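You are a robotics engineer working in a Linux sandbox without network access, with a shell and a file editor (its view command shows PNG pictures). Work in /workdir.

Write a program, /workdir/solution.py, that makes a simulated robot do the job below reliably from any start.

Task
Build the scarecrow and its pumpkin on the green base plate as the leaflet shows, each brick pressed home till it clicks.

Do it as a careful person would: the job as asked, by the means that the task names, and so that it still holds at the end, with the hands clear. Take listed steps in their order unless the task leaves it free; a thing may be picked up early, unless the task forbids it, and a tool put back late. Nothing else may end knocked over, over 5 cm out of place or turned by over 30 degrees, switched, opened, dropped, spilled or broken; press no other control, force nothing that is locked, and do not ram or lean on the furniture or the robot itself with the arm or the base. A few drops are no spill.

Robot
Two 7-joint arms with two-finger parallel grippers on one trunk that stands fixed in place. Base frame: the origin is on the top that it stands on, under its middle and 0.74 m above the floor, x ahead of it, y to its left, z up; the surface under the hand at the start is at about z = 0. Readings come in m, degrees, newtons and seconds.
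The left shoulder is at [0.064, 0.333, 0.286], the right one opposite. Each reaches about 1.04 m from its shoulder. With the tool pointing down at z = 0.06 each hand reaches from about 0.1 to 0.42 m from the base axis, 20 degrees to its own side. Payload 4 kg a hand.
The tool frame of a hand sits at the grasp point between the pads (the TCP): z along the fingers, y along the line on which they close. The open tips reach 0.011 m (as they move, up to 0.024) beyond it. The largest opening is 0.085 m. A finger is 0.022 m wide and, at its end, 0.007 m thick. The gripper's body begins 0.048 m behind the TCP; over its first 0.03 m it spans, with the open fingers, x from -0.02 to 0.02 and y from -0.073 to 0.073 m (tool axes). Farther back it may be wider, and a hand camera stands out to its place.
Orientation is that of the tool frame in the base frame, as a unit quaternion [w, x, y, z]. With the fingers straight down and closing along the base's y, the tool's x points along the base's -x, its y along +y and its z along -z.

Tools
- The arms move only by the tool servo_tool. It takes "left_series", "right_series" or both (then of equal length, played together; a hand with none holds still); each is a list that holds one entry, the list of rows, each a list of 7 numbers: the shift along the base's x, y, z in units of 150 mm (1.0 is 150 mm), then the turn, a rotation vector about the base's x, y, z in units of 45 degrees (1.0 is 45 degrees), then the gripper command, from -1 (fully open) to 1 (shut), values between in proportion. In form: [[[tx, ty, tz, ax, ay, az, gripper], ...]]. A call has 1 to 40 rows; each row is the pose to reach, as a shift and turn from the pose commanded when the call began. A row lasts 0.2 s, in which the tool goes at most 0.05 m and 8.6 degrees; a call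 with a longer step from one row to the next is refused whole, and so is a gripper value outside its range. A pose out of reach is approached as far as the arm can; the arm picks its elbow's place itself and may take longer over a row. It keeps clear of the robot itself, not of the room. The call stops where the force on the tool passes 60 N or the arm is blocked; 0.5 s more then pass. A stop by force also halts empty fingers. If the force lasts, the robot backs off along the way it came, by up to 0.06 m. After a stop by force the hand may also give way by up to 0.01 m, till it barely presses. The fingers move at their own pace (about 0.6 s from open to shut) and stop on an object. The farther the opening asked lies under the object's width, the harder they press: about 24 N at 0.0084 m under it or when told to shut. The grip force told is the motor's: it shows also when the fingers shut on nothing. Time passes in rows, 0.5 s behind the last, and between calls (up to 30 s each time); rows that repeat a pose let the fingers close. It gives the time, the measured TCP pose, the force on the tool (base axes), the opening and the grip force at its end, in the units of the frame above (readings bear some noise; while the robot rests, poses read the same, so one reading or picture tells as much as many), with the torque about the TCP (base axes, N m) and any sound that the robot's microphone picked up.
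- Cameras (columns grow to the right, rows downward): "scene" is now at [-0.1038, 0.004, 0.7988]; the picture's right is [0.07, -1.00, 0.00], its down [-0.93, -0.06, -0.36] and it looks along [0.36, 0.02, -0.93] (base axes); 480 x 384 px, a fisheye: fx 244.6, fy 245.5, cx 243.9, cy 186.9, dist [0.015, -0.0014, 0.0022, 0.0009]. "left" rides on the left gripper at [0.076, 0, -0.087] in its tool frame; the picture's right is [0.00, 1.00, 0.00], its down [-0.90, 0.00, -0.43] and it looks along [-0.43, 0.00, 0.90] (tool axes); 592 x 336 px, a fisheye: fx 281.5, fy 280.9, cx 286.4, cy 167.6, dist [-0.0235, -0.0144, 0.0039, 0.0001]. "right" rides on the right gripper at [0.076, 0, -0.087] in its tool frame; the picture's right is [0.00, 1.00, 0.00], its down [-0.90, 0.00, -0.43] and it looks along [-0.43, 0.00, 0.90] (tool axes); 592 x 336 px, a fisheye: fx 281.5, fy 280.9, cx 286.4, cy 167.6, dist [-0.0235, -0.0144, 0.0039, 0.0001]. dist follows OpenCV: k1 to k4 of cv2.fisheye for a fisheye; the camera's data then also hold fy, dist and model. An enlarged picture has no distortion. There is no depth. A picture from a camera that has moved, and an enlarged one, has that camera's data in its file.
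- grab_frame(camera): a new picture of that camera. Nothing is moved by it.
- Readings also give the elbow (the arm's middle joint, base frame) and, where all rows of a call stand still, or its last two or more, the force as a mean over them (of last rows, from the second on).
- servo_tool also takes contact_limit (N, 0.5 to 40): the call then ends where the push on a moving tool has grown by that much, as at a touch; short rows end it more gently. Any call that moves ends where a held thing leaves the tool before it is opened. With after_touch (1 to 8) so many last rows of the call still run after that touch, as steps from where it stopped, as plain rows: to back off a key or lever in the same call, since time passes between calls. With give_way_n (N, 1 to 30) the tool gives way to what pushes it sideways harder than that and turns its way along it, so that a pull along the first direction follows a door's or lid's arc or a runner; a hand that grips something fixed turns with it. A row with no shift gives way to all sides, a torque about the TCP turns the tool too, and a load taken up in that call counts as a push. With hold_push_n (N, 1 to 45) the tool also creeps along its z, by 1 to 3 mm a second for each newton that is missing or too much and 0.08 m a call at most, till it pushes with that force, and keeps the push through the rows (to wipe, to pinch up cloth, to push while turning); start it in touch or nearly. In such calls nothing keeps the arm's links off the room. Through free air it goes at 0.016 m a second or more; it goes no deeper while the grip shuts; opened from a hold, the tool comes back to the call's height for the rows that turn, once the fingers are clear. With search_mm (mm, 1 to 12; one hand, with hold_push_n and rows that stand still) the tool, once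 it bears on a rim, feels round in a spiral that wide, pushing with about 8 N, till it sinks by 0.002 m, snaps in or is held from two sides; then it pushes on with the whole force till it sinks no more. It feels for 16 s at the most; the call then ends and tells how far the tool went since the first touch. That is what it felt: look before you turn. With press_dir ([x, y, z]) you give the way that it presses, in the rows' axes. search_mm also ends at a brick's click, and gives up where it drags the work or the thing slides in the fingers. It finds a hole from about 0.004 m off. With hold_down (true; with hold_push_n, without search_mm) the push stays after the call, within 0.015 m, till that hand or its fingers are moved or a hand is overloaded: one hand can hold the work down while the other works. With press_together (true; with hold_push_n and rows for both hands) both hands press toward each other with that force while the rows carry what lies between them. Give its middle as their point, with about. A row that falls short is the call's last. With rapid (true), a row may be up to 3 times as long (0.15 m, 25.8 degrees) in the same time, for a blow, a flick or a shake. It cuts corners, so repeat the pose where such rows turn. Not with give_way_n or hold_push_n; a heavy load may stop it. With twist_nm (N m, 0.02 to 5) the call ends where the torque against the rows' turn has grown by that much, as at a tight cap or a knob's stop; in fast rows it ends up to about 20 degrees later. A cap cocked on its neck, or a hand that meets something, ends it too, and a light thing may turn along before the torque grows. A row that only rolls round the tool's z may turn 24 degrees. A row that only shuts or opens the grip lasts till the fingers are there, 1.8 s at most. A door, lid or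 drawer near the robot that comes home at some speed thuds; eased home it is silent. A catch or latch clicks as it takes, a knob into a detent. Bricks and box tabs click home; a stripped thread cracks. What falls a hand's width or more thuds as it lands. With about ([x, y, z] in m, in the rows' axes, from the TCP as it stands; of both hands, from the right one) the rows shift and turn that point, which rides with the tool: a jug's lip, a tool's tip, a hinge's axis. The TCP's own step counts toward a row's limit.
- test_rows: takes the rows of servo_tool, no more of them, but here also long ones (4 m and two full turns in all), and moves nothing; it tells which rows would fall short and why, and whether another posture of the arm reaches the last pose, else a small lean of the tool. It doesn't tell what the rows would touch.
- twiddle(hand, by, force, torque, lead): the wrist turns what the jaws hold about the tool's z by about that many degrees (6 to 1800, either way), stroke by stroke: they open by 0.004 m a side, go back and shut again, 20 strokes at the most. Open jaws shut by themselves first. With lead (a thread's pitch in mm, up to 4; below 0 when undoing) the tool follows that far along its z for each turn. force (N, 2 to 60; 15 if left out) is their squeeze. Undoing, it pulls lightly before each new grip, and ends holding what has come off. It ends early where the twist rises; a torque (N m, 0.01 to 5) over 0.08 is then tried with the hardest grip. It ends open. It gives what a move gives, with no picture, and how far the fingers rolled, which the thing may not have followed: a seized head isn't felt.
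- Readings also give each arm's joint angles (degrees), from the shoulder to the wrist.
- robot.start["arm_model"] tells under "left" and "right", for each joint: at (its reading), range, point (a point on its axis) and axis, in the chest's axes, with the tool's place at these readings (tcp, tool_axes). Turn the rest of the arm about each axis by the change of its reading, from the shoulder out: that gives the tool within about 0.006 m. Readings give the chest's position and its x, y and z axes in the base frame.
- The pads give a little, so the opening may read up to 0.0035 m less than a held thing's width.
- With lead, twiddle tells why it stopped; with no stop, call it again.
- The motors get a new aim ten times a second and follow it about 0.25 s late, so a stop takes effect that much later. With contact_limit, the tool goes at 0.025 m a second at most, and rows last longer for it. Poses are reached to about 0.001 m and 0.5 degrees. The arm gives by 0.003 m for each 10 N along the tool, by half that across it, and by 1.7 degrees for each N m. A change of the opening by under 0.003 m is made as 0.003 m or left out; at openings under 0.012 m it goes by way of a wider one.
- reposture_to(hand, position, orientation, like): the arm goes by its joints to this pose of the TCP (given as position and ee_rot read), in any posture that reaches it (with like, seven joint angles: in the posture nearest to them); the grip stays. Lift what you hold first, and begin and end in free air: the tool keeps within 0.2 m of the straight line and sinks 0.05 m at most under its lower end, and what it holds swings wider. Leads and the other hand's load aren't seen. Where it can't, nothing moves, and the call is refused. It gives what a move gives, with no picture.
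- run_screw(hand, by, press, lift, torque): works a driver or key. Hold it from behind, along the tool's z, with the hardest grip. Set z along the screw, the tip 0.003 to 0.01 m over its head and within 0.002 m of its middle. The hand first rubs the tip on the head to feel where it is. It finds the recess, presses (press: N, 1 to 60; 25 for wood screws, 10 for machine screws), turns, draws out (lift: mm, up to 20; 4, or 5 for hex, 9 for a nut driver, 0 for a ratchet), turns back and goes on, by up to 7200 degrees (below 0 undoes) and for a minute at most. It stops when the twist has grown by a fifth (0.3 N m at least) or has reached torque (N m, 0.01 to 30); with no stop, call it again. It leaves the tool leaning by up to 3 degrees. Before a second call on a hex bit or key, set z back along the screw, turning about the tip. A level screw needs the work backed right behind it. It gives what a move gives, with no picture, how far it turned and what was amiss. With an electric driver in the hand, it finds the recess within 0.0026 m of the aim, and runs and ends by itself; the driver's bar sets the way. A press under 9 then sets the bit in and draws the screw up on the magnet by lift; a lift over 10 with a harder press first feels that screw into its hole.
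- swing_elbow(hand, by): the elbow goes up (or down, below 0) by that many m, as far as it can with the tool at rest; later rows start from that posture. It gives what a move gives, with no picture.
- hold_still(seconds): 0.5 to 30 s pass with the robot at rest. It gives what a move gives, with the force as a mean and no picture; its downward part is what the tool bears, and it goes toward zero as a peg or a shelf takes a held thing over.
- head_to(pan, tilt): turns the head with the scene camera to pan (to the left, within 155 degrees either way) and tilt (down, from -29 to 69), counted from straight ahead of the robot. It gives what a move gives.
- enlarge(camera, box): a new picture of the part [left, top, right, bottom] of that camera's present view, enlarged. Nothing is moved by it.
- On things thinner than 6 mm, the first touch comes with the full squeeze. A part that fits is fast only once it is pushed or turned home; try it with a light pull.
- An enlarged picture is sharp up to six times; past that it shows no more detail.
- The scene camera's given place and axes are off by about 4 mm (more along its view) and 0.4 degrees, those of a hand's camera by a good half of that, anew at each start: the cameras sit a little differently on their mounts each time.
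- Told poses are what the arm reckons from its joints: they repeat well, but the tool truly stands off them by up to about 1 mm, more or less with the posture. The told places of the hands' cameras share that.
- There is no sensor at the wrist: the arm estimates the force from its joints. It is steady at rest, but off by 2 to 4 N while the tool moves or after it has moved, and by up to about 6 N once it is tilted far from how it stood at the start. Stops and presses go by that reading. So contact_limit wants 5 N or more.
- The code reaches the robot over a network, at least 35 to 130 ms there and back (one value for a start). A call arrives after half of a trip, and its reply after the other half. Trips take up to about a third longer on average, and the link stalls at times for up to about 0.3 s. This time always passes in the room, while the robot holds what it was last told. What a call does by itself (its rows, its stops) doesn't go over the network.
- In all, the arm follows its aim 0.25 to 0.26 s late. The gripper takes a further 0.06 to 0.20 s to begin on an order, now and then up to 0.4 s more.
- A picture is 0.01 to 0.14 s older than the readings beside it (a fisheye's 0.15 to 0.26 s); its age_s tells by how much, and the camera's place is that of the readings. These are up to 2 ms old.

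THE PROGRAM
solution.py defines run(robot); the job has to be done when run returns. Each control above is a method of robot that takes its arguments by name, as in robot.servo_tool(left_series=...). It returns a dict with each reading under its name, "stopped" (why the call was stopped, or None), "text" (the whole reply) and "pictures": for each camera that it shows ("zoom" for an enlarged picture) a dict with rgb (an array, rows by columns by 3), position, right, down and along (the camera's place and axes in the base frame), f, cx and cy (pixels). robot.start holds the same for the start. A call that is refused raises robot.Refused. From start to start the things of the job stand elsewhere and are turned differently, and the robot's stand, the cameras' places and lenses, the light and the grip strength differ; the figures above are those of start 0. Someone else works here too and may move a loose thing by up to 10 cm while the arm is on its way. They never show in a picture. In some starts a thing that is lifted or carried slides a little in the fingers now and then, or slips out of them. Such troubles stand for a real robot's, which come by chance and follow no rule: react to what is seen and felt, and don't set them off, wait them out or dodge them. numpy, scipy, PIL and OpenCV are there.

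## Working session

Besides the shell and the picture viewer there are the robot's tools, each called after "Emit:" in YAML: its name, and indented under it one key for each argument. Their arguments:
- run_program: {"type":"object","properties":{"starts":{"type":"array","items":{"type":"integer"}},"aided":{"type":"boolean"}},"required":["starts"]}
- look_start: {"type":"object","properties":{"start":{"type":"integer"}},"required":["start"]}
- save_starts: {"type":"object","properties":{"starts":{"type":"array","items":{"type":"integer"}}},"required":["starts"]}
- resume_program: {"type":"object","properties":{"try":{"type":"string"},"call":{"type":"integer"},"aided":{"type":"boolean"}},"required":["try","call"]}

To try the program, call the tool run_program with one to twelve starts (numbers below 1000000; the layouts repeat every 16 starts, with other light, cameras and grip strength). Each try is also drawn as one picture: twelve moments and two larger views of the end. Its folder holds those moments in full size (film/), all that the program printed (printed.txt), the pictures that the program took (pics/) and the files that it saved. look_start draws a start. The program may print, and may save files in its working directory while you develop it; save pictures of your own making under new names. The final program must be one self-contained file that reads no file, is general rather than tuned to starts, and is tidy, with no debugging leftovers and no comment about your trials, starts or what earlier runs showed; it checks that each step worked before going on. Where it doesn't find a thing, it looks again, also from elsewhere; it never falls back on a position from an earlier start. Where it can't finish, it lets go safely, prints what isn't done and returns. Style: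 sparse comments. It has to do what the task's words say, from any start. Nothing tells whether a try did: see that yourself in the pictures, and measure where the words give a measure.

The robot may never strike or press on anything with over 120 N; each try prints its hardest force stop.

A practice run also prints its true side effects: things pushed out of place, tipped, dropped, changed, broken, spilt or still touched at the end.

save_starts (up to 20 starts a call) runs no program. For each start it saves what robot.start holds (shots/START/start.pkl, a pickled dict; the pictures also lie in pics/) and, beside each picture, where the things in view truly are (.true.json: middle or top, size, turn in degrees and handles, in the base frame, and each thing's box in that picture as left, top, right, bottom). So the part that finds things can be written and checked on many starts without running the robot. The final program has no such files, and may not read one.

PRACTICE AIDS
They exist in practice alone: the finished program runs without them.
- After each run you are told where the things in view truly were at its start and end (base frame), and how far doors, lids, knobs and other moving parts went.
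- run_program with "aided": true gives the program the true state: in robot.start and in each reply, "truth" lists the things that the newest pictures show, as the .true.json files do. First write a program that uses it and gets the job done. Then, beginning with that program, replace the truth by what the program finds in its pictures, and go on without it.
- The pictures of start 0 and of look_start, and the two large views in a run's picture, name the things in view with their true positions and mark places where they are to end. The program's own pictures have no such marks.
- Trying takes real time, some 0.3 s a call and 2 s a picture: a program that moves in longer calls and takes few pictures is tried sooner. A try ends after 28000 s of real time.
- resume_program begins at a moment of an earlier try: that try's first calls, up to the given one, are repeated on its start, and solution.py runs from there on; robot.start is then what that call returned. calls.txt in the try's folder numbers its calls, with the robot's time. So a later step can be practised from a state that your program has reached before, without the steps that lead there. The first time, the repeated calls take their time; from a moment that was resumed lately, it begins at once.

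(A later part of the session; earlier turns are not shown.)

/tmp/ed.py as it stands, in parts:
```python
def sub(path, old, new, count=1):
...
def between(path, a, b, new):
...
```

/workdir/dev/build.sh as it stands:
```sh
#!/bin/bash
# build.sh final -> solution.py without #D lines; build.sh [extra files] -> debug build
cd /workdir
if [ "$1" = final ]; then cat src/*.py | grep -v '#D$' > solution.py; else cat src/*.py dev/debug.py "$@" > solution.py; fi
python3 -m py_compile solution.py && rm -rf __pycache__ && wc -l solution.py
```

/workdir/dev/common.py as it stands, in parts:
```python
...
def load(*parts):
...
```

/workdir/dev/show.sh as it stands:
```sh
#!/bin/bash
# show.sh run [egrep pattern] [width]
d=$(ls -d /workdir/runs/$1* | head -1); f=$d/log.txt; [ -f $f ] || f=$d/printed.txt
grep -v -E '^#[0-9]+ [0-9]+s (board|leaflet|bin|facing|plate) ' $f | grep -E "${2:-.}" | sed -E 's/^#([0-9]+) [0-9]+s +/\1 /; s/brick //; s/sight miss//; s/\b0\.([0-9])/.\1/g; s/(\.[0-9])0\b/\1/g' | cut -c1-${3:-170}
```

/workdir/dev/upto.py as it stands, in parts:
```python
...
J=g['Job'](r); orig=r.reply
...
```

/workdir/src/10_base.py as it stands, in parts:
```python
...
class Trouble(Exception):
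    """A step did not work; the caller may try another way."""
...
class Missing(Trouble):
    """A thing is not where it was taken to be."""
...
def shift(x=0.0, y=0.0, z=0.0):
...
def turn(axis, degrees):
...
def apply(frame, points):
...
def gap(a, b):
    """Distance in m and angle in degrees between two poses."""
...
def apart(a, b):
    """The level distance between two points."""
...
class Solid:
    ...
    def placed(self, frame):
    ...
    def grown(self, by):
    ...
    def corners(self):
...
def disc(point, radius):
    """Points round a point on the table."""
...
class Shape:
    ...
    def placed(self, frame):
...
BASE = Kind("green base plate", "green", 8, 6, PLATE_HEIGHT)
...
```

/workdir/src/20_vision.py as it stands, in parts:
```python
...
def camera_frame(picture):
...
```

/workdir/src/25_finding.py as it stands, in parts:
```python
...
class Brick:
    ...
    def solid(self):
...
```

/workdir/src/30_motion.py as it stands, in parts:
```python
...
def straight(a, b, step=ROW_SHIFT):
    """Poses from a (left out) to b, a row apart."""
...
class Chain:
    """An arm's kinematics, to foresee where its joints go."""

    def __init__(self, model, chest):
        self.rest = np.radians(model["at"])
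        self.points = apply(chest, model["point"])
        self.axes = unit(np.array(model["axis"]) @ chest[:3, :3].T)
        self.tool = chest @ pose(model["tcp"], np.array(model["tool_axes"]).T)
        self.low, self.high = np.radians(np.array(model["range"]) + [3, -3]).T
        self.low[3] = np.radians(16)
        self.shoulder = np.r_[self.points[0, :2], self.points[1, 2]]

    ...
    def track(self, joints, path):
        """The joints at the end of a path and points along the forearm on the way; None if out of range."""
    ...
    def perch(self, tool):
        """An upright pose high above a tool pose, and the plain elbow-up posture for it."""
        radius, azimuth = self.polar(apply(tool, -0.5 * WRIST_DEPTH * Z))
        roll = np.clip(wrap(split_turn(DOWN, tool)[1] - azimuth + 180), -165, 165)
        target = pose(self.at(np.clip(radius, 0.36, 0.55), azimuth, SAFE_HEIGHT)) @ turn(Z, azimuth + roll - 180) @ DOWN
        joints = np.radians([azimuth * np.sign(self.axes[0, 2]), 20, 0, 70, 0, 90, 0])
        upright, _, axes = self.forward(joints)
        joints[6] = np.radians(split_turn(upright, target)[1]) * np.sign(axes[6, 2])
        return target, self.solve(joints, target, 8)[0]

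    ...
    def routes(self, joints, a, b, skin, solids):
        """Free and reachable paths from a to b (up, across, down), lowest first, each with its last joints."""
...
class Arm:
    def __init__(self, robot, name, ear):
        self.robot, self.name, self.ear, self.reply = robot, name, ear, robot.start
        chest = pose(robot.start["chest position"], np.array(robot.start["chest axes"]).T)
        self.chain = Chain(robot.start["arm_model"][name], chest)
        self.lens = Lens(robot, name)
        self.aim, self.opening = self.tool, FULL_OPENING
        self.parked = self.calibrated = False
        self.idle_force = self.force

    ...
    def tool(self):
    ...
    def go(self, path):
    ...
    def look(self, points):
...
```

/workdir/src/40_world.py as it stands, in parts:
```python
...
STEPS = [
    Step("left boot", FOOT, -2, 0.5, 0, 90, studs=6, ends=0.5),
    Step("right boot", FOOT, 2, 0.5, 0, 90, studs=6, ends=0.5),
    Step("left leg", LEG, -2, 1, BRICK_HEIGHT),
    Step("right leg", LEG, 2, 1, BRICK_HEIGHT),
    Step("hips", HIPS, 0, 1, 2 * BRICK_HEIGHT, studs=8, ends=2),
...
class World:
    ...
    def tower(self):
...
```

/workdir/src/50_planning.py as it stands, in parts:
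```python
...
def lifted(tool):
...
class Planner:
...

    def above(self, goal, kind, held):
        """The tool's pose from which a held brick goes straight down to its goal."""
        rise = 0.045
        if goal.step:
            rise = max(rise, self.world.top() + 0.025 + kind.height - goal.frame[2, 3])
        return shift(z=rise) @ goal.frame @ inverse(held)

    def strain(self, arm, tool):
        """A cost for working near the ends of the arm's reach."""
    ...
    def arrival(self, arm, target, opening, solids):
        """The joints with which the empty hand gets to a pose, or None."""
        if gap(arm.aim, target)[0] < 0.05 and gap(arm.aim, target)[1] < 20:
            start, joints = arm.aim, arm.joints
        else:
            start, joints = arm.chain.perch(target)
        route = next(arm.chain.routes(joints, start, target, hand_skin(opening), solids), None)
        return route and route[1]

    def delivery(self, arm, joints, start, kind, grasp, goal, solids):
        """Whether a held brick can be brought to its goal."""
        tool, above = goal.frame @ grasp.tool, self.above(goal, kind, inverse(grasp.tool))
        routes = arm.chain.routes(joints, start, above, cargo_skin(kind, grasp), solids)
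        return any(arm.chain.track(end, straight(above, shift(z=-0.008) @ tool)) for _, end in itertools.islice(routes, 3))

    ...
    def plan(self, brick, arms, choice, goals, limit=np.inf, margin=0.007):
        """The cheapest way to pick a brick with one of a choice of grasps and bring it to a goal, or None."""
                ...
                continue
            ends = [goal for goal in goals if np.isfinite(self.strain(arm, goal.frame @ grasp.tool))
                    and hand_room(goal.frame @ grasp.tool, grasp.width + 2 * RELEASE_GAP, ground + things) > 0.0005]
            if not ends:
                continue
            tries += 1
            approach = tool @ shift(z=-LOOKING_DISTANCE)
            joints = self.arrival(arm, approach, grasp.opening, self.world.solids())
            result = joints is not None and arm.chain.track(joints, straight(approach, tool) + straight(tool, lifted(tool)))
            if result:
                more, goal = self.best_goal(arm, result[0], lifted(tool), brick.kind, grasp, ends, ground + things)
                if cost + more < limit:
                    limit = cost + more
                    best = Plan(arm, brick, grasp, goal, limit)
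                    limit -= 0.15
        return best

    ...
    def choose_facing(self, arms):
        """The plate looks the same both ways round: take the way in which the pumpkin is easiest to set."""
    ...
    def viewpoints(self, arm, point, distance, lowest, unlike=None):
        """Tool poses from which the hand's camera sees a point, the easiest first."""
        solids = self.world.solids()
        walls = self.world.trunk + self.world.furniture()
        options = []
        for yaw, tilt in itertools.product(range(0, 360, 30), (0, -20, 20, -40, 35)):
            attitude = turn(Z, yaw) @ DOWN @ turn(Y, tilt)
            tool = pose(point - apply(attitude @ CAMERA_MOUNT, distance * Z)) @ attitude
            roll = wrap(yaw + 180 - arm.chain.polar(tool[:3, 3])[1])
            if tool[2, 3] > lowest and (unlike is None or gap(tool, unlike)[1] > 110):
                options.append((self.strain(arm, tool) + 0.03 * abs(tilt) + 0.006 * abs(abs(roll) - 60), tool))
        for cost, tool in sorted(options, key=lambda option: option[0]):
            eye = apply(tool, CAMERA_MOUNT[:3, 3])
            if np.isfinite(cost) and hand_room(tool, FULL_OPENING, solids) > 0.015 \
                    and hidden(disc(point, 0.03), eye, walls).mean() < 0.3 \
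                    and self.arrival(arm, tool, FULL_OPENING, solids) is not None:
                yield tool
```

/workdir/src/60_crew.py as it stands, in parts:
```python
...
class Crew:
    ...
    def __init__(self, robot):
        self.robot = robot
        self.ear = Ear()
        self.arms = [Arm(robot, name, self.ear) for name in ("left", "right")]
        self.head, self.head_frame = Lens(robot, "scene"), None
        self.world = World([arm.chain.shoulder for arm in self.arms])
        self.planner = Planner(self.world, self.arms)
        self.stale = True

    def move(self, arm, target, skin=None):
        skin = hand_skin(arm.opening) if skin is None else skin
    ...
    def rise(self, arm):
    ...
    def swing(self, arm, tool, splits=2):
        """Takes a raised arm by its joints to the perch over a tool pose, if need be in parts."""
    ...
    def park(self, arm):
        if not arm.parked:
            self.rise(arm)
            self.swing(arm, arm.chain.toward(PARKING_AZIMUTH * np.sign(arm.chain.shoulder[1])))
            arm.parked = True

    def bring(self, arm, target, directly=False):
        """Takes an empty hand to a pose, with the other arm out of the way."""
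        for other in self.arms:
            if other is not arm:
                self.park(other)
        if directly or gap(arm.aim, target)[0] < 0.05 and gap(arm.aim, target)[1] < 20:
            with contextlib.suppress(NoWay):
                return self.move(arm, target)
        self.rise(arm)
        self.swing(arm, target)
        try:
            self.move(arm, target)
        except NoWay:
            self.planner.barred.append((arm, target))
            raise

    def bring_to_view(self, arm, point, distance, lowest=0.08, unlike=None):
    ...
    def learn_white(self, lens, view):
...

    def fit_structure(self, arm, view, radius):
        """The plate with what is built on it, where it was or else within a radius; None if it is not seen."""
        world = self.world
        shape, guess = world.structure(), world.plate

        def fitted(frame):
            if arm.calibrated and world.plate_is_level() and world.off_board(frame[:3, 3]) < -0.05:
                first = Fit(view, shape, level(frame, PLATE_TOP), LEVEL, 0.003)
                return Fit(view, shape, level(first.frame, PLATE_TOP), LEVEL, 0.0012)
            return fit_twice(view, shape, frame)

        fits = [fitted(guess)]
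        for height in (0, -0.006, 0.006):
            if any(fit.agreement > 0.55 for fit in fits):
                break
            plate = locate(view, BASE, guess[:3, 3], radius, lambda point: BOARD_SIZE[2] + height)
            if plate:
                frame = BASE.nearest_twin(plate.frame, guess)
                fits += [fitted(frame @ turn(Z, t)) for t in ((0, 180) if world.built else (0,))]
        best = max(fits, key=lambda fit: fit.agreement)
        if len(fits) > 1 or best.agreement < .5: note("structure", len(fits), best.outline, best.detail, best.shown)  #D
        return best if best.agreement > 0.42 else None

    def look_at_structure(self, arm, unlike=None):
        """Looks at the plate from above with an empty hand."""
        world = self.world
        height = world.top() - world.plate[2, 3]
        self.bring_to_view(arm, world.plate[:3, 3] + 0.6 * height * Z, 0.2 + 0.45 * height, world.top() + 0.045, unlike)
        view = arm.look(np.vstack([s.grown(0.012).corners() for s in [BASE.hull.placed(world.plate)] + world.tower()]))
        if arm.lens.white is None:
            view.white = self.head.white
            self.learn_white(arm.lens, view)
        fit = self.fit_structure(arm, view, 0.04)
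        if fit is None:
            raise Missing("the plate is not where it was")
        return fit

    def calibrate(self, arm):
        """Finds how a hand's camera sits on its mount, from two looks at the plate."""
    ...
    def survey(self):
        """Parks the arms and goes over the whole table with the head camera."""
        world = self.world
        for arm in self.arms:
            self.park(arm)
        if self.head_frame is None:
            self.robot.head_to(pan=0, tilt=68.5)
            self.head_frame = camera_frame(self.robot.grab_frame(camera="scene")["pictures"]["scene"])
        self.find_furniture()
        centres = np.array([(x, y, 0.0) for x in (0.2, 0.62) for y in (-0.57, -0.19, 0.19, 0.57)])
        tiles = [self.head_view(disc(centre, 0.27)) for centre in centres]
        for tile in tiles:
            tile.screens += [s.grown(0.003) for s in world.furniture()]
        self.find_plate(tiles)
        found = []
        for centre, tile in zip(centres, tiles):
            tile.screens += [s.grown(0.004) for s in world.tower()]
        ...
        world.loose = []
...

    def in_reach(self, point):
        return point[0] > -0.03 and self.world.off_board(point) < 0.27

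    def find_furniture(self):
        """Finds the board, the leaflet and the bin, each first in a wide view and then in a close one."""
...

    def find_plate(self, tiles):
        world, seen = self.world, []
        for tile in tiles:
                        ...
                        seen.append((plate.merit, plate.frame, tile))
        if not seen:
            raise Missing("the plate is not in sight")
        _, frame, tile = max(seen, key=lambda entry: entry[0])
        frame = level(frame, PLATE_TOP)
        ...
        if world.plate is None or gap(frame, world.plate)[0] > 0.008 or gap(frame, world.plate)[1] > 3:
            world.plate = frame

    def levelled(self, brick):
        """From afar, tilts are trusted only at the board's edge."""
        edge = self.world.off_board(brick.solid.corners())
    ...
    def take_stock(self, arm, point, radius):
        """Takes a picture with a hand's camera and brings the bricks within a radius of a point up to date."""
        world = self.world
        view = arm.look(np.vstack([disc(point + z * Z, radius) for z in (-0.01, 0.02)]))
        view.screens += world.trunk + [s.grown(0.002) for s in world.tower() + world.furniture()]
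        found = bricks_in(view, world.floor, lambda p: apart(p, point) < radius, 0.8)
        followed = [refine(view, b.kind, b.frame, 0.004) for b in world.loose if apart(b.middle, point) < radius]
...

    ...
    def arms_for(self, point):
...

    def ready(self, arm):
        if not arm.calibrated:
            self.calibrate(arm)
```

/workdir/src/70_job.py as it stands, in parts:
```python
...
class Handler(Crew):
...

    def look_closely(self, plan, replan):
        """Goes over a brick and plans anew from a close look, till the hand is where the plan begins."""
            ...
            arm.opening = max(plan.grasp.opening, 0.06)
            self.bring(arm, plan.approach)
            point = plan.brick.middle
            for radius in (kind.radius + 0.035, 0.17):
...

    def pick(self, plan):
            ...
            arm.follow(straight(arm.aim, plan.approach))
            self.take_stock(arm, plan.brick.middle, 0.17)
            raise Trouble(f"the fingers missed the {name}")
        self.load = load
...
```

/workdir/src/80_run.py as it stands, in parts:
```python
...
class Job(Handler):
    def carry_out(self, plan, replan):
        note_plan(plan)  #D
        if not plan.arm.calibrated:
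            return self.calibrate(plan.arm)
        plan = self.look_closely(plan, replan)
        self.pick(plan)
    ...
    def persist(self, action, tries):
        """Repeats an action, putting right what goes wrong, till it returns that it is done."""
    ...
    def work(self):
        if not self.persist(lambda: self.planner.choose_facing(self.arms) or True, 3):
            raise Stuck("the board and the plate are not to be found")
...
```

```bash
cd /workdir && dev/show.sh 035_start105 '!!|plan |seen|felt|search|>' 150 | sed -n '12,36p'; echo; dev/show.sh 035_start106 '!!|plan |seen|felt|search|>' 150 | sed -n '4,16p;36,52p'; echo;  dev/show.sh 035_start110 '!!|plan |felt|search|>|there' 150 | sed -n '1,60p' | awk 'NR%1==0' | cut -c1-110
```

```text
114 plan right blue 2x2 [455 -55 9.6] -> right leg cost .73 tilt .0 w 47
120 seen [.28 .35 -.1] z -.25 lean .42 merit 1.96
120 plan right blue 2x2 [455 -55 9.5] -> right leg cost .74 tilt .42 w 47
141 plan left blue 2x6 [407 112 15] -> hips cost 1.4 tilt 28.4 w 47
154 plan left blue 2x6 [407 112 15] -> hips cost 1.0 tilt 28.4 w 47
160 seen [-1.83 -.13 2.35] z 1.35 lean 30.71 merit 1.87
160 plan left blue 2x6 [405 112 18] -> hips cost .45 tilt 30.71 w 47
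201 felt -.95
202 plan right red 2x4 [389 -538 14] -> chest cost .5 tilt 1.87 w 47
209 seen [-3.12 .86 5.34] z 9.13 lean .46 merit 1.88
209 plan right red 2x4 [386 -537 19] -> chest cost .15 tilt .46 w 47
243 felt -.23
244 plan right red 2x8 [312 -48 19] -> arms cost .19 tilt .0 w 47
250 seen [-1.67 -.18 .11] z 8.86 lean .24 merit 1.98
250 plan right red 2x8 [310 -48 19] -> arms cost .2 tilt .24 w 47
257 !! the fingers missed the red 2x8 brick
264 search [376 -264 12] ['yellow 2x2 brick']
270 search [239 -513 12] ['black 2x4 plate', 'black 2x2 brick']
276 search [157 -400 12] []
282 search [132 -619 12] ['black 2x2 brick']
288 search [525 -545 12] []
294 search [64 -490 12] []
300 search [76 -21 12] ['orange round brick', 'yellow 2x2 brick']
306 search [72 -724 12] []
312 search [642 -614 12] []

40 plan right brown 2x3 [185 -564 9.79] -> left boot cost 1.73 tilt 9.96 w 63
68 search [240 -527 12] []
74 search [150 -419 12] ['brown 2x3 brick', 'black 2x2 brick']
74 plan right brown 2x3 [74 -447 10] -> right boot cost 2.65 tilt 29.87 w 63
80 seen [-.42 .65 -.47] z .03 lean .61 merit 1.9
80 plan right brown 2x3 [73 -446 9.84] -> right boot cost 2.64 tilt 31.4 w 63
87 !! the fingers missed the brown 2x3 brick
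87 plan right brown 2x3 [-20 -413 11] -> right boot cost 2.16 tilt 32.48 w 47
93 seen [-.28 .41 -1.86] z -.03 lean .14 merit 1.91
93 plan right brown 2x3 [-20 -413 9.63] -> right boot cost 2.18 tilt 32.14 w 47
113 plan left blue 2x2 [463 66 9.6] -> left leg cost .52 tilt .0 w 47
126 plan left blue 2x2 [463 66 9.6] -> left leg cost .12 tilt .0 w 47
134 seen [-2.5 .12 .24] z .08 lean .42 merit 1.94
343 plan right yellow 2x2 [409 -253 19] -> right hand cost .09 tilt .0 w 47
349 seen [-3.28 1.23 .43] z 9.32 lean .33 merit 1.87
349 plan right yellow 2x2 [406 -252 19] -> right hand cost .1 tilt .33 w 47
367 plan right orange round [142 -19 9.6] -> head cost .28 tilt .0 w 47
373 seen [-4.11 -.84 .35] z .24 lean .43 merit 1.88
373 plan right orange round [137 -20 9.95] -> head cost .33 tilt .43 w 47
392 plan right black 2x4 plate [396 -375 12] -> brim cost .27 tilt .25 w 47
398 seen [.79 -.48 -.68] z 8.12 lean .64 merit 2.01
398 plan right black 2x4 plate [397 -375 12] -> brim cost .28 tilt .64 w 47
418 plan right black 2x2 [-61 -511 17] -> hat cost .09 tilt 27.82 w 47
425 !! the black 2x2 is not where it was
440 plan left black 2x2 [186 -387 9.6] -> hat cost 1.52 tilt 25.0 w 47
446 seen [1.05 .66 -.31] z -1.19 lean 2.28 merit 1.98
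446 plan left black 2x2 [187 -387 9.29] -> hat cost 1.2 tilt 19.66 w 47
466 plan left orange round [200 101 9.6] -> pumpkin cost 1.16 tilt 25.0 w 47
472 seen [-2.0 -1.23 .48] z .4 lean .3 merit 1.91
472 plan left orange round [198 100 10] -> pumpkin cost 1.16 tilt 24.71 w 47

20 plan left brown 2x3 [187 -125 9.6] -> left boot cost .62 tilt .0 w 47
30 plan left brown 2x3 [187 -130 9.6] -> left boot cost .22 tilt .0 w 47
36 plan left brown 2x3 [188 -128 9.15] -> left boot cost .24 tilt .4 w 47
56 plan left brown 2x3 [127 -10 9.6] -> right boot cost 1.14 tilt 10.0 w 63
62 plan left brown 2x3 [125 -8.54 9.24] -> right boot cost 1.28 tilt 18.43 w 63
105 felt -1.14
106 plan left blue 2x2 [455 508 9.6] -> left leg cost .01 tilt .0 w 47
112 plan left blue 2x2 [455 504 9.19] -> left leg cost .02 tilt .49 w 47
133 plan left blue 2x2 [361 375 19] -> right leg cost .11 tilt .0 w 47
139 plan left blue 2x2 [361 374 18] -> right leg cost .13 tilt .2 w 47
159 plan left blue 2x6 [387 480 19] -> hips cost .23 tilt 1.6 w 47
165 plan left blue 2x6 [386 476 19] -> hips cost .27 tilt .28 w 47
200 felt -.88
201 plan left red 2x4 [438 -30 17] -> chest cost .06 tilt 13.41 w 47
207 plan left red 2x4 [434 -28 17] -> chest cost 3.18 tilt 21.27 w 70
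213 plan left red 2x4 [434 -28 17] -> chest cost .76 tilt 14.86 w 47
219 plan left red 2x4 [434 -29 17] -> chest cost 3.23 tilt 21.38 w 70
225 plan left red 2x4 [435 -28 17] -> chest cost .76 tilt 14.94 w 47
268 felt -.67
269 plan left red 2x8 [308 352 19] -> arms cost 1.06 tilt 10.0 w 47
275 plan left red 2x8 [310 352 19] -> arms cost 1.03 tilt 10.18 w 47
297 plan left yellow 2x2 [402 243 19] -> left hand cost .12 tilt .0 w 47
303 plan left yellow 2x2 [401 243 19] -> left hand cost .14 tilt .37 w 47
322 plan left yellow 2x2 [184 401 9.6] -> right hand cost 1.46 tilt 25.0 w 47
328 plan left yellow 2x2 [188 407 11] -> right hand cost 1.47 tilt 24.9 w 47
356 > F [-.1 -1.9 -1.4] z 142.0 w 39.5 ['heard: pop']
368 felt -1.23
369 plan right orange round [208 319 14] -> head cost 1.71 tilt 19.53 w 47
382 plan right orange round [208 319 14] -> head cost 1.28 tilt 19.53 w 47
388 plan right orange round [208 317 14] -> head cost 1.34 tilt 17.26 w 47
409 plan right black 2x4 plate [332 -152 12] -> brim cost 2.01 tilt 10.55 w 47
415 plan right black 2x4 plate [327 -152 12] -> [358 -38 15] cost 1.37 tilt .46 w 79
421 plan right black 2x4 plate [328 -152 12] -> [358 -38 15] cost .68 tilt .59 w 79
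433 plan left black 2x4 plate [358 -38 12] -> brim cost .56 tilt .0 w 47
440 plan left black 2x4 plate [358 -36 11] -> brim cost .18 tilt .0 w 47
481 felt -.72
482 plan left black 2x2 [262 -37 19] -> hat cost .05 tilt .0 w 47
488 plan left black 2x2 [261 -34 19] -> hat cost .08 tilt .5 w 47
517 search [382 175 12] []
523 search [224 496 12] ['orange round brick']
523 plan left orange round [216 497 12] -> [328 -38 28] cost .29 tilt 37.0 w 47
529 plan left orange round [217 497 14] -> pumpkin cost 2.25 tilt 30.58 w 47
535 plan left orange round [218 498 15] -> pumpkin cost 1.56 tilt 30.69 w 47
```

```bash
cd /workdir && dev/show.sh 035_start105 '!!|plan |seen|felt|search|>' 150 | sed -n '37,42p'; cat dev/pics.py; python3 dev/pics.py 035_start106 87 424 425; python3 dev/pics.py 035_start105 257 && cp /tmp/m.png /tmp/m2.png;  python3 dev/pics.py 035_start106 87 424 425
```

```text
318 search [350 .0 12] ['red 2x8 brick']
318 plan right red 2x8 [254 1.28 18] -> arms cost .2 tilt .58 w 47
324 seen [-.28 -.49 .8] z 9.21 lean .4 merit 1.98
324 plan right red 2x8 [254 .78 19] -> arms cost .22 tilt .4 w 47
353 plan right yellow 2x2 [380 -362 19] -> left hand cost .07 tilt .87 w 47
359 seen [.02 .27 -.18] z 9.35 lean .34 merit 1.97
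import sys; sys.path.insert(0,'/workdir/dev')
from common import *
import cv2,numpy as np
R=Replay(sys.argv[1]); ims=[]
for n in map(int,sys.argv[2:]):
    while R.log[n][0] not in('enlarge','grab_frame'): n-=1
    p=list(R.reply(n)['pictures'].values())[0]; im=cv2.resize(p['rgb'][...,::-1],(500,int(500*p['rgb'].shape[0]/p['rgb'].shape[1]))); im=np.pad(im,((0,max(0,500-im.shape[0])),(0,0),(0,0)))[:500].copy(); cv2.putText(im,str(n),(5,20),0,.7,(0,0,255),2); ims.append(im)
while len(ims)%3 and len(ims)>3: ims.append(ims[0]*0)
cv2.imwrite('/tmp/m.png',np.vstack([np.hstack(ims[i:i+3]) for i in range(0,len(ims),3)]))
```

View /tmp/m.png

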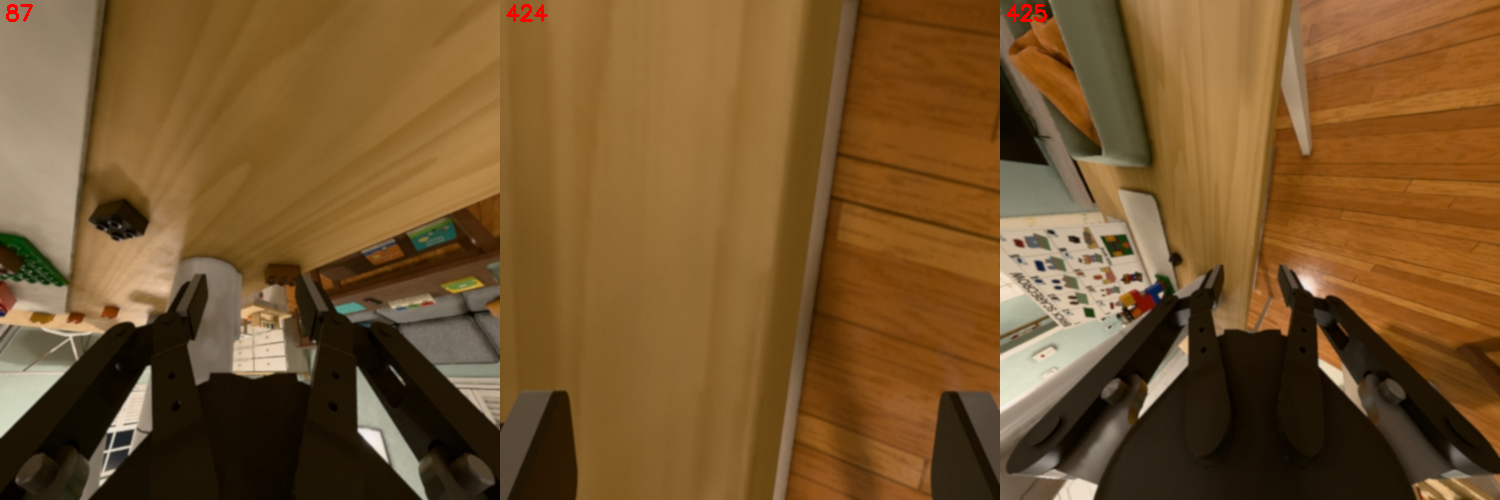

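```bash
cd /workdir && cat dev/ed.py && cat dev/t_plan.py && cat > /tmp/e.py <<'E'
import sys; sys.path.insert(0,'/workdir/dev')
from ed import *
sub('30_motion','''    """An arm's kinematics, to foresee where its joints go."""

    def __init__(self, model, chest):''','''    """An arm's kinematics, to foresee where its joints go; the rolling joints keep some degrees to spare."""

    def __init__(self, model, chest, spare):''')
sub('30_motion','''        self.low, self.high = np.radians(np.array(model["range"]) + [3, -3]).T
''','''        margins = np.where(np.arange(7) % 2, 3, spare)
        self.low, self.high = np.radians(np.array(model["range"]) + np.outer(margins, [1, -1])).T
''')
sub('30_motion','''        self.chain = Chain(robot.start["arm_model"][name], chest)
''','''        self.chain, self.wary_chain = (Chain(robot.start["arm_model"][name], chest, spare) for spare in (2, 8))
''')
sub('30_motion','azimuth + 180), -165, 165)','azimuth + 180), -160, 160)')
sub('50_planning','route = next(arm.chain.routes(','route = next(arm.wary_chain.routes(')
sub('50_planning','routes = arm.chain.routes(joints, start, above','routes = arm.wary_chain.routes(joints, start, above')
sub('50_planning','result = joints is not None and arm.chain.track(joints, straight(approach, tool) + straight(tool, lifted(tool)))',
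 'there_and_back = straight(approach, tool) + straight(tool, lifted(tool))\n            result = joints is not None and arm.chain.track(joints, there_and_back)')
sub('50_planning','''            if tool[2, 3] > lowest and (unlike is None or gap(tool, unlike)[1] > 110):
                options.append((self.strain(arm, tool) + 0.03 * abs(tilt) + 0.006 * abs(abs(roll) - 60), tool))
''','''            alike = 0 if unlike is None else max(110 - gap(tool, unlike)[1], 0)
            if tool[2, 3] > lowest:
                options.append((self.strain(arm, tool) + 0.03 * abs(tilt) + 0.006 * abs(abs(roll) - 60) + 0.3 * alike, tool))
''')
sub('60_crew','''        self.rise(arm)
        self.swing(arm, target)
        try:
            self.move(arm, target)
        except NoWay:
            self.planner.barred.append((arm, target))
            raise
''','''        self.rise(arm)
        self.swing(arm, target)
        self.move(arm, target)
''')
sub('60_crew','''            with contextlib.suppress(NoWay):
                self.bring(arm, tool)
                return
''','''            with contextlib.suppress(NoWay), self.planner.trial(arm, tool):
                return self.bring(arm, tool)
''')
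sub('50_planning','''    def above(self, goal''','''    @contextlib.contextmanager
    def trial(self, arm, tool):
        """Bars a pose from the next plans if what is tried there fails."""
        self.barred.append((arm, tool))
        yield
        self.barred.pop()

    def above(self, goal''')
sub('70_job','''    def look_closely(self, plan, replan):''','''    def approach(self, plan):
        with self.planner.trial(plan.arm, plan.tool):
            self.bring(plan.arm, plan.approach)

    def look_closely(self, plan, replan):''')
sub('70_job','''            self.bring(arm, plan.approach)
            point =''','''            self.approach(plan)
            point =''')
sub('70_job','''        self.bring(arm, plan.approach)
        return plan''','''        self.approach(plan)
        return plan''')
sub('70_job','''            self.take_stock(arm, plan.brick.middle, 0.17)
            raise Trouble(f"the fingers missed the {name}")''','''            seen = [brick.kind for brick in self.take_stock(arm, plan.brick.middle, 0.17)]
            raise (Trouble if load.kind in seen else Missing)(f"the fingers missed the {name}")''')
sub('60_crew','return point[0] > -0.03 and','return point[0] > -0.055 and')
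sub('60_crew','lambda p: apart(p, point) < radius, 0.8)','lambda p: apart(p, point) < radius and p[0] > -0.055, 0.8)')
E
python3 /tmp/e.py && grep -n "barred" src/*.py
```

```text
def sub(path, old, new, count=1):
    path='/workdir/src/'+path if '/' not in path else path
    s=open(path).read(); assert old in s,(path,old); open(path,'w').write(s.replace(old,new,count))
def between(path, a, b, new):
    path='/workdir/src/'+path if '/' not in path else path
    s=open(path).read(); i=s.index(a); j=s.index(b,i) if b else len(s); open(path,'w').write(s[:i]+new+s[j:])
import sys; sys.path.insert(0,'/workdir/dev')
from common import *
g=load(); globals().update(g)
for i in map(int,sys.argv[1:]):
    w,arms=true_world(g,i); P=Planner(w,arms); t=time.time(); out=[]
    for a in arms: a.parked=True; a.aim=shift(z=1)
    P.choose_facing(arms)
    for b in w.loose:
        if P.boxed_in(b,arms):
            p=P.aside(b,arms); out.append('EARLY '+b.kind.colour+(' %.1f'%p.cost if p else ' none'))
            if p: b.frame=p.goal.frame
    for st in STEPS:
        for k in range(3):
            t0=time.time()
            ps=[p for p in (P.toward(st,b,arms) for b in w.loose if b.kind is st.kind) if p]
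            if not ps: out.append(st.name+':NONE'); w.built.append(st); break
            p=min(ps,key=lambda p:p.cost+(0 if p.goal.step else 3))
            for a in arms: a.parked=a is not p.arm
            tilt=180-lean(p.grasp.tool)
            out.append('%s%s%.1f%s'%(p.arm.name[0].upper(),'' if p.goal.step else '*',p.cost,'/%d'%round(tilt) if tilt>1 else '')+('(%.0fs)'%(time.time()-t0) if time.time()-t0>4 else ''))
            if p.goal.step: w.loose.remove(p.brick); w.built.append(st); break
            p.brick.frame=p.goal.frame
    print(i,'%.0fs'%(time.time()-t),*out,flush=True)Traceback (most recent call last):
  File "/tmp/e.py", line 3, in <module>
    sub('30_motion','''    """An arm's kinematics, to foresee where its joints go."""
    ~~~^^^^^^^^^^^^^^^^^^^^^^^^^^^^^^^^^^^^^^^^^^^^^^^^^^^^^^^^^^^^^^^^^^^^^^^^^^^^^^
    
    
        def __init__(self, model, chest):''','''    """An arm's kinematics, to foresee where its joints go; the rolling joints keep some degrees to spare."""
        ^^^^^^^^^^^^^^^^^^^^^^^^^^^^^^^^^^^^^^^^^^^^^^^^^^^^^^^^^^^^^^^^^^^^^^^^^^^^^^^^^^^^^^^^^^^^^^^^^^^^^^^^^^^^^^^^^^^^^^^^^^^^^^^^^^^^^^^^^^^^^^^^^^^^^
    
    
        def __init__(self, model, chest, spare):''')
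        ^^^^^^^^^^^^^^^^^^^^^^^^^^^^^^^^^^^^^^^^^^^^
  File "/workdir/dev/ed.py", line 3, in sub
    s=open(path).read(); assert old in s,(path,old); open(path,'w').write(s.replace(old,new,count))
      ~~~~^^^^^^
FileNotFoundError: [Errno 2] No such file or directory: '/workdir/src/30_motion'
```

```bash
cd /workdir && sed -i "s|path='/workdir/src/'+path if '/' not in path else path|path='/workdir/src/'+path+('' if path.endswith('.py') else '.py') if '/' not in path else path|" dev/ed.py && python3 /tmp/e.py && grep -n "barred" src/*.py && export OMP_NUM_THREADS=1 OPENBLAS_NUM_THREADS=1 && (python3 dev/t_plan.py 0 1 2 3 4 5 6 7 > /tmp/p0.txt & python3 dev/t_plan.py 8 9 10 11 12 13 14 15 > /tmp/p1.txt; wait; cat /tmp/p0.txt /tmp/p1.txt)
```

```text
src/50_planning.py:118:        self.barred = []
src/50_planning.py:124:        self.barred.append((arm, tool))
src/50_planning.py:126:        self.barred.pop()
src/50_planning.py:138:        if not 0.25 < stretch < 0.726 or any(a is arm and gap(tool, t)[0] < 0.03 and gap(tool, t)[1] < 12 for a, t in self.barred):
src/70_job.py:87:        self.planner.barred.append((arm, plan.tool))
src/70_job.py:102:        self.planner.barred.clear()
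src/80_run.py:103:        if self.planner.barred:
src/80_run.py:104:            return self.planner.barred.clear()
0 14s L0.6 L0.7/18 L0.0 L0.0 L0.0 R0.6 R0.3 R0.0 R0.1 R0.0 R*0.7 R0.0 L2.3/32 L1.5/25
1 15s R1.2/10 R1.5/10 R0.3 R0.2 R0.3 R1.0 R0.0 R0.1 R0.7/10 R0.0 R0.1 R1.5/25 R1.1/25
2 19s R2.1/32 R2.1/25 R0.5 R0.6/10 R0.3 R0.4 R0.0 R0.4 R0.8/18 R0.1 R0.1 R*1.8/21 R0.0 R1.2/25
3 16s L0.9 L1.8/32 L0.1 L0.1 L0.1 L0.7 L3.4/10 L0.1 L0.9/18 L0.6/10 L0.2 L0.1 L2.0/32
4 14s R1.1 R2.3/32 R0.1 R0.5/10 R0.1 R0.0 R0.2 R0.0 R0.1 R0.1 R0.2 R1.4/25 R1.1/25
5 12s R1.6/10 R2.2/32 R0.1 R0.1 R0.1 R0.5 R0.1 R0.1 R0.9/18 R0.1 R0.1 R1.6/32 L1.6/25
6 18s R2.0/25 R2.0/32 R0.3 L0.4 L0.5 R0.9 R0.4 R0.1 R0.9/10 R1.0/25 R1.3 R*1.8/44 R0.1 R1.6/25
7 10s L1.3/18 R2.2/25 R0.0 R0.1 L0.4 R1.4/10 R0.0 R0.1 R0.1 R0.1 R0.0 R0.8/18 R1.1/25
8 10s R0.6 R0.7/10 R0.0 R0.5/10 R0.4/10 R0.7/18 R0.0 R0.1 L1.2/18 L0.2 L0.0 L0.3 L1.1/25
9 16s L2.3/32 R2.3/25 R0.0 R0.8 L0.8 R0.5 R0.2 R0.1 R1.3/32 R0.1 R0.1 R*1.3 R0.1 R1.2/25
10 17s R2.1/10 R2.6/32 L0.5 L0.1 L0.1 R0.9 R0.3 R0.3 R0.1 R0.3 R0.3 R1.5/25 R1.2/25
11 22s R1.0/10 R*2.4/34 L0.5 L0.5 L0.1 L0.3 R0.7 R0.2 R0.1 R0.7/10 R0.1 R0.0 R1.1 L1.7/25
12 18s R1.6/18 R1.8/25 R0.2 R0.1 R0.3 R0.1 R0.0 R0.0 R0.1 R0.1 R*2.5/12 R0.2 R1.3/25 R1.1/25
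13 13s R0.5 R0.2 R0.0 R0.5/10 L1.6/25 R0.9 R0.2 R0.0 L0.5 L0.0 L1.0 R2.1/32 R1.4/25
14 13s L0.6 L1.1/18 L0.0 L0.5 L0.2 L0.1 L1.0/10 L0.1 L1.4/25 L1.1/18 L*2.4 L0.2 L0.1 R1.6/25
15 15s L1.5/18 R2.0/25 R0.1 R0.3 R0.1 R0.2 R0.1 R0.1 R0.8/18 R0.1 R0.6 R0.7/10 R1.1/25
```

```bash
cd /workdir && cat > /tmp/e.py <<'E'
import sys; sys.path.insert(0,'/workdir/dev')
from ed import *
sub('60_crew','''        self.stale = True

    def move(''','''        self.stale = self.head_is_lost = True
        self.pans = itertools.cycle((0, 25, -25))

    def move(''')
sub('60_crew','''    def fit_structure(self''','''    def look(self, arm, points):
        view = arm.look(points)
        if arm.lens.white is None:
            view.white = self.head.white
            self.learn_white(arm.lens, view)
        return view

    def fit_structure(self''')
sub('60_crew','''        view = arm.look(np.vstack([s.grown(0.012).corners() for s in [BASE.hull.placed(world.plate)] + world.tower()]))
        if arm.lens.white is None:
            view.white = self.head.white
            self.learn_white(arm.lens, view)
        fit = self.fit_structure(arm, view, 0.04)
''','''        corners = [solid.grown(0.012).corners() for solid in [BASE.hull.placed(world.plate)] + world.tower()]
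        fit = self.fit_structure(arm, self.look(arm, np.vstack(corners)), 0.04)
''')
sub('60_crew','''        if self.head_frame is None:
            self.robot.head_to(pan=0, tilt=68.5)
            self.head_frame = camera_frame(self.robot.grab_frame(camera="scene")["pictures"]["scene"])
        self.find_furniture()
''','''        if self.head_is_lost:
            self.robot.head_to(pan=next(self.pans), tilt=68.5)
            self.head_frame = camera_frame(self.robot.grab_frame(camera="scene")["pictures"]["scene"])
        self.head_is_lost = True
        self.find_furniture()
''')
sub('60_crew','''        self.find_plate(tiles)
        found = []
''','''        if not (self.find_plate(tiles) or self.find_plate(self.views_from_hands())):
            raise Missing("the plate is not in sight")
        self.head_is_lost, found = False, []
''')
sub('60_crew','''    def find_plate(self, tiles):
        world, seen''','''    def views_from_hands(self):
        """Wide views of the board's two halves, each from the nearer hand."""
        views = []
        for point in apply(self.world.board, [-0.16 * X, 0.16 * X]):
            arm = self.arms_for(point)[0]
            with contextlib.suppress(NoWay):
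                self.bring_to_view(arm, point, 0.4, lowest=0.22)
                views.append(self.look(arm, disc(point, 0.28)))
        return views

    def find_plate(self, tiles):
        """Takes the plate's pose from the best of some wide views. Returns whether it shows in any."""
        world, seen''')
sub('60_crew','''        if not seen:
            raise Missing("the plate is not in sight")
''','''        if not seen:
            return False
''')
sub('60_crew','''            world.plate = frame

    def levelled''','''            world.plate = frame
        return True

    def levelled''')
sub('60_crew','view = arm.look(np.vstack([disc(point + z * Z, radius)','view = self.look(arm, np.vstack([disc(point + z * Z, radius)')
between('60_crew','    def ready(self, arm):','','''    def ready(self, arm):
        """Calibrates a hand's camera, unless that is done or it cannot look at the plate. Returns whether it did."""
        if arm.calibrated:
            return False
        with contextlib.suppress(NoWay):
            self.calibrate(arm)
        return arm.calibrated
''')
sub('80_run','''        if not plan.arm.calibrated:
            return self.calibrate(plan.arm)
''','''        if self.ready(plan.arm):
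            return
''')
sub('80_run','self.planner.choose_facing(self.arms) or True, 3)','self.planner.choose_facing(self.arms) or True, 6)')
E
python3 /tmp/e.py && dev/build.sh && cat dev/mkresume.py && ls runs/035_start111 && dev/show.sh 035_start111 'plan ' 100 | tail -22
```

```text
2401 solution.py
"mkresume.py N probe.py -> solution.py that rebuilds the job from /tmp/world_N.pkl and runs probe(job)"
import sys,base64,subprocess,pickle,zlib
import numpy as np
d=pickle.load(open(f'/tmp/world_{sys.argv[1]}.pkl','rb'))
for p in d['start']['pictures'].values(): p['rgb']=np.zeros(p['rgb'].shape,np.uint8) if 'rgb' in p else None
blob=base64.b64encode(zlib.compress(pickle.dumps(d))).decode()
open('/tmp/res_head.py','w').write(f'''
def run(robot):
    import base64,zlib
    d=_pickle.loads(zlib.decompress(base64.b64decode("{blob}")))
    real=robot
    class P:
        Refused=real.Refused
        start={{**d['start'],**{{k:v for k,v in real.start.items() if k!='pictures'}}}}
        def __getattr__(s,k): return getattr(real,k)
    J=Job(spy(P())); w=J.world; J.stale=False
    for k in ('plate','board','leaflet','bin'): setattr(w,k,d[k])
    w.built=STEPS[:d['built']]; K={{k.name:k for k in KINDS}}
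    w.loose=[Brick(K[k],f,m) for k,f,m in d['loose']]
    for a,x in zip(J.arms,d['arms']): a.aim,a.reply,a.parked,a.calibrated,a.lens.correction,a.lens.white,a.opening=x
    J.head_frame,J.head.correction,J.head.white=d['head']
    probe(J)
''')
subprocess.run(['/workdir/dev/build.sh','/tmp/res_head.py',sys.argv[2]])
calls.pkl
calls.txt
film
film.png
log.txt
pics
printed.txt
solution.py
130 plan right blue 2x2 [443 112 9.53] -> left leg cost .11 tilt .47 w 47
149 plan right blue 2x2 [459 -19 9.6] -> right leg cost .29 tilt .0 w 47
155 plan right blue 2x2 [455 -18 9.61] -> right leg cost .3 tilt .44 w 47
176 plan right blue 2x6 [359 83 23] -> hips cost .1 tilt 2.11 w 47
182 plan right blue 2x6 [358 84 19] -> hips cost .15 tilt .35 w 47
217 plan right red 2x4 [434 -446 18] -> chest cost .17 tilt 2.37 w 47
223 plan right red 2x4 [427 -440 19] -> chest cost .23 tilt .39 w 47
245 plan right red 2x8 [310 -47 19] -> arms cost .1 tilt .0 w 47
251 plan right red 2x8 [310 -46 19] -> arms cost .11 tilt .17 w 47
287 plan right yellow 2x2 [226 130 9.6] -> left hand cost .11 tilt .0 w 47
293 plan right yellow 2x2 [224 130 11] -> left hand cost .12 tilt .73 w 47
312 plan right yellow 2x2 [326 -352 19] -> right hand cost .43 tilt 10.0 w 47
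318 plan right yellow 2x2 [321 -348 18] -> right hand cost .91 tilt 18.12 w 47
336 plan right orange round [241 -2.76 19] -> head cost .06 tilt .0 w 47
342 plan right orange round [239 -1.42 19] -> head cost .07 tilt .35 w 47
361 plan right black 2x4 plate [311 -418 11] -> [330 -59 15] cost .93 tilt 1.42 w 79
367 plan right black 2x4 plate [310 -419 12] -> brim cost 1.31 tilt .58 w 47
373 plan right black 2x4 plate [310 -419 12] -> brim cost .59 tilt .42 w 47
391 plan right black 2x2 [224 -499 19] -> hat cost .65 tilt 9.77 w 47
397 plan right black 2x2 [223 -500 19] -> hat cost .67 tilt 9.77 w 47
417 plan right orange round [149 -82 9.6] -> pumpkin cost 1.1 tilt 25.0 w 47
423 plan right orange round [147 -79 9.99] -> pumpkin cost 1.11 tilt 24.73 w 47
```

```bash
cd /workdir && export OMP_NUM_THREADS=1 OPENBLAS_NUM_THREADS=1 && python3 dev/upto.py 035_start111 244 && cat > /tmp/probe.py <<'E'
def probe(J):
    w=J.world; true=w.plate.copy(); J.head_is_lost=False; J.ear.home=len(w.built)
    def err(): return np.round(np.array(gap(w.plate,true))*[1e3,1],1)
    w.plate=shift(.03,.085)@true@turn(Z,25)
    J.persist(functools.partial(J.build,STEPS[6]),20); print('arms built',STEPS[6] in w.built,err())
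    w.plate=shift(-.04,-.08)@true@turn(Z,-50)
    J.persist(functools.partial(J.build,STEPS[7]),20); print('hand built',STEPS[7] in w.built,err())
    w.plate=shift(.0,.09)@true@turn(Z,70)
    print('by hands',J.find_plate(J.views_from_hands()),err())
    w.plate=shift(.0,-.09)@true@turn(Z,100); J.head_is_lost=True; next(J.pans)
    J.survey(); print('by head',err(),len(w.loose))
    J.persist(functools.partial(J.build,STEPS[8]),20); print('hand built',STEPS[8] in w.built,err())
E
python3 dev/mkresume.py 244 /tmp/probe.py
```

```text
ok
2429 solution.py
```

Emit:
resume_program:
  try: "035_start111"
  call: 244

```text
start 111: the program ran to its end; ended at 906 s after 260 calls; force stops 6, the hardest at 89 N; side effects: none; picture: runs/036_start111/film.png
truly, at the start (base frame, m): green base plate middle [0.332, -0.232, 0.014], turned 122.0 degrees; brown two-by-three brick middle [0.126, -0.459, 0.012], turned 112.0 degrees; brown two-by-three brick middle [0.244, -0.374, 0.021], turned 91.0 degrees; blue two-by-two brick middle [0.443, 0.11, 0.012], turned 47.0 degrees; blue two-by-two brick middle [0.455, -0.02, 0.012], turned -84.0 degrees; blue two-by-six brick middle [0.358, 0.082, 0.021], turned -46.0 degrees; red two-by-four brick middle [0.426, -0.44, 0.021], turned -112.0 degrees; red two-by-eight brick middle [0.31, -0.048, 0.021], turned 90.0 degrees; yellow two-by-two brick middle [0.32, -0.348, 0.021], turned 43.0 degrees; yellow two-by-two brick middle [0.224, 0.128, 0.012], turned 158.0 degrees; orange round brick middle [0.147, -0.081, 0.012], turned -134.0 degrees; black two-by-four building plate middle [0.309, -0.419, 0.014], turned -131.0 degrees; black two-by-two brick middle [0.223, -0.499, 0.021], turned -87.0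 degrees; orange round brick middle [0.238, -0.003, 0.021], turned 141.0 degrees; brick play board middle [0.325, -0.23, 0.005], turned -90.0 degrees; scarecrow leaflet middle [0.61, -0.214, 0.133], turned -88.0 degrees
truly, at the end (base frame, m): green base plate middle [0.403, -0.102, 0.014], turned 134.0 degrees; brown two-by-three brick middle [0.375, -0.084, 0.027], turned -136.0 degrees; brown two-by-three brick middle [0.419, -0.13, 0.027], turned 44.0 degrees; blue two-by-two brick middle [0.413, -0.136, 0.046], turned 44.0 degrees; blue two-by-two brick middle [0.369, -0.09, 0.046], turned -46.0 degrees; blue two-by-six brick middle [0.391, -0.113, 0.066], turned -46.0 degrees; red two-by-four brick middle [0.391, -0.113, 0.085], turned -46.0 degrees; red two-by-eight brick middle [0.391, -0.113, 0.104], turned 134.0 degrees; yellow two-by-two brick middle [0.358, -0.078, 0.123], turned -46.0 degrees; yellow two-by-two brick middle [0.425, -0.147, 0.123], turned -46.0 degrees; orange round brick middle [0.147, -0.081, 0.012], turned -134.0 degrees; black two-by-four building plate middle [0.309, -0.419, 0.014], turned -131.0 degrees; black two-by-two brick middle [0.223, -0.499, 0.021], turned -87.0 degrees; orange round brick middle [0.238, -0.003, 0.021], turned 141.0 degrees; brick play board middle [0.325, -0.23, 0.005], turned -90.0 degrees; scarecrow leaflet middle [0.61, -0.214, 0.133], turned -88.0 degrees
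#14 407s !! the red 2x8 brick is too far from its seat
arms built True [0.6 0.1]
#54 467s !! the right arm stopped: stopped in row 14 (right hand): the force on the tool passed its limit at 7
#56 468s !! the right arm stopped: stopped in row 6 (right hand): the force on the tool passed its limit at 75
#58 470s !! the right arm stopped: stopped in row 6 (right hand): the force on the tool passed its limit at 77
#60 472s !! the right arm stopped: stopped in row 6 (right hand): the force on the tool passed its limit at 77
#62 473s !! the right arm stopped: stopped in row 6 (right hand): the force on the tool passed its limit at 81
#64 475s !! the right arm stopped: stopped in row 6 (right hand): the force on the tool passed its limit at 89
#83 518s !! the plate is not where it was
hand built True [146.7  11. ]
by hands True [148.8  11. ]
by head [147.9  11.4] 6
hand built True [148.1  11. ]
```

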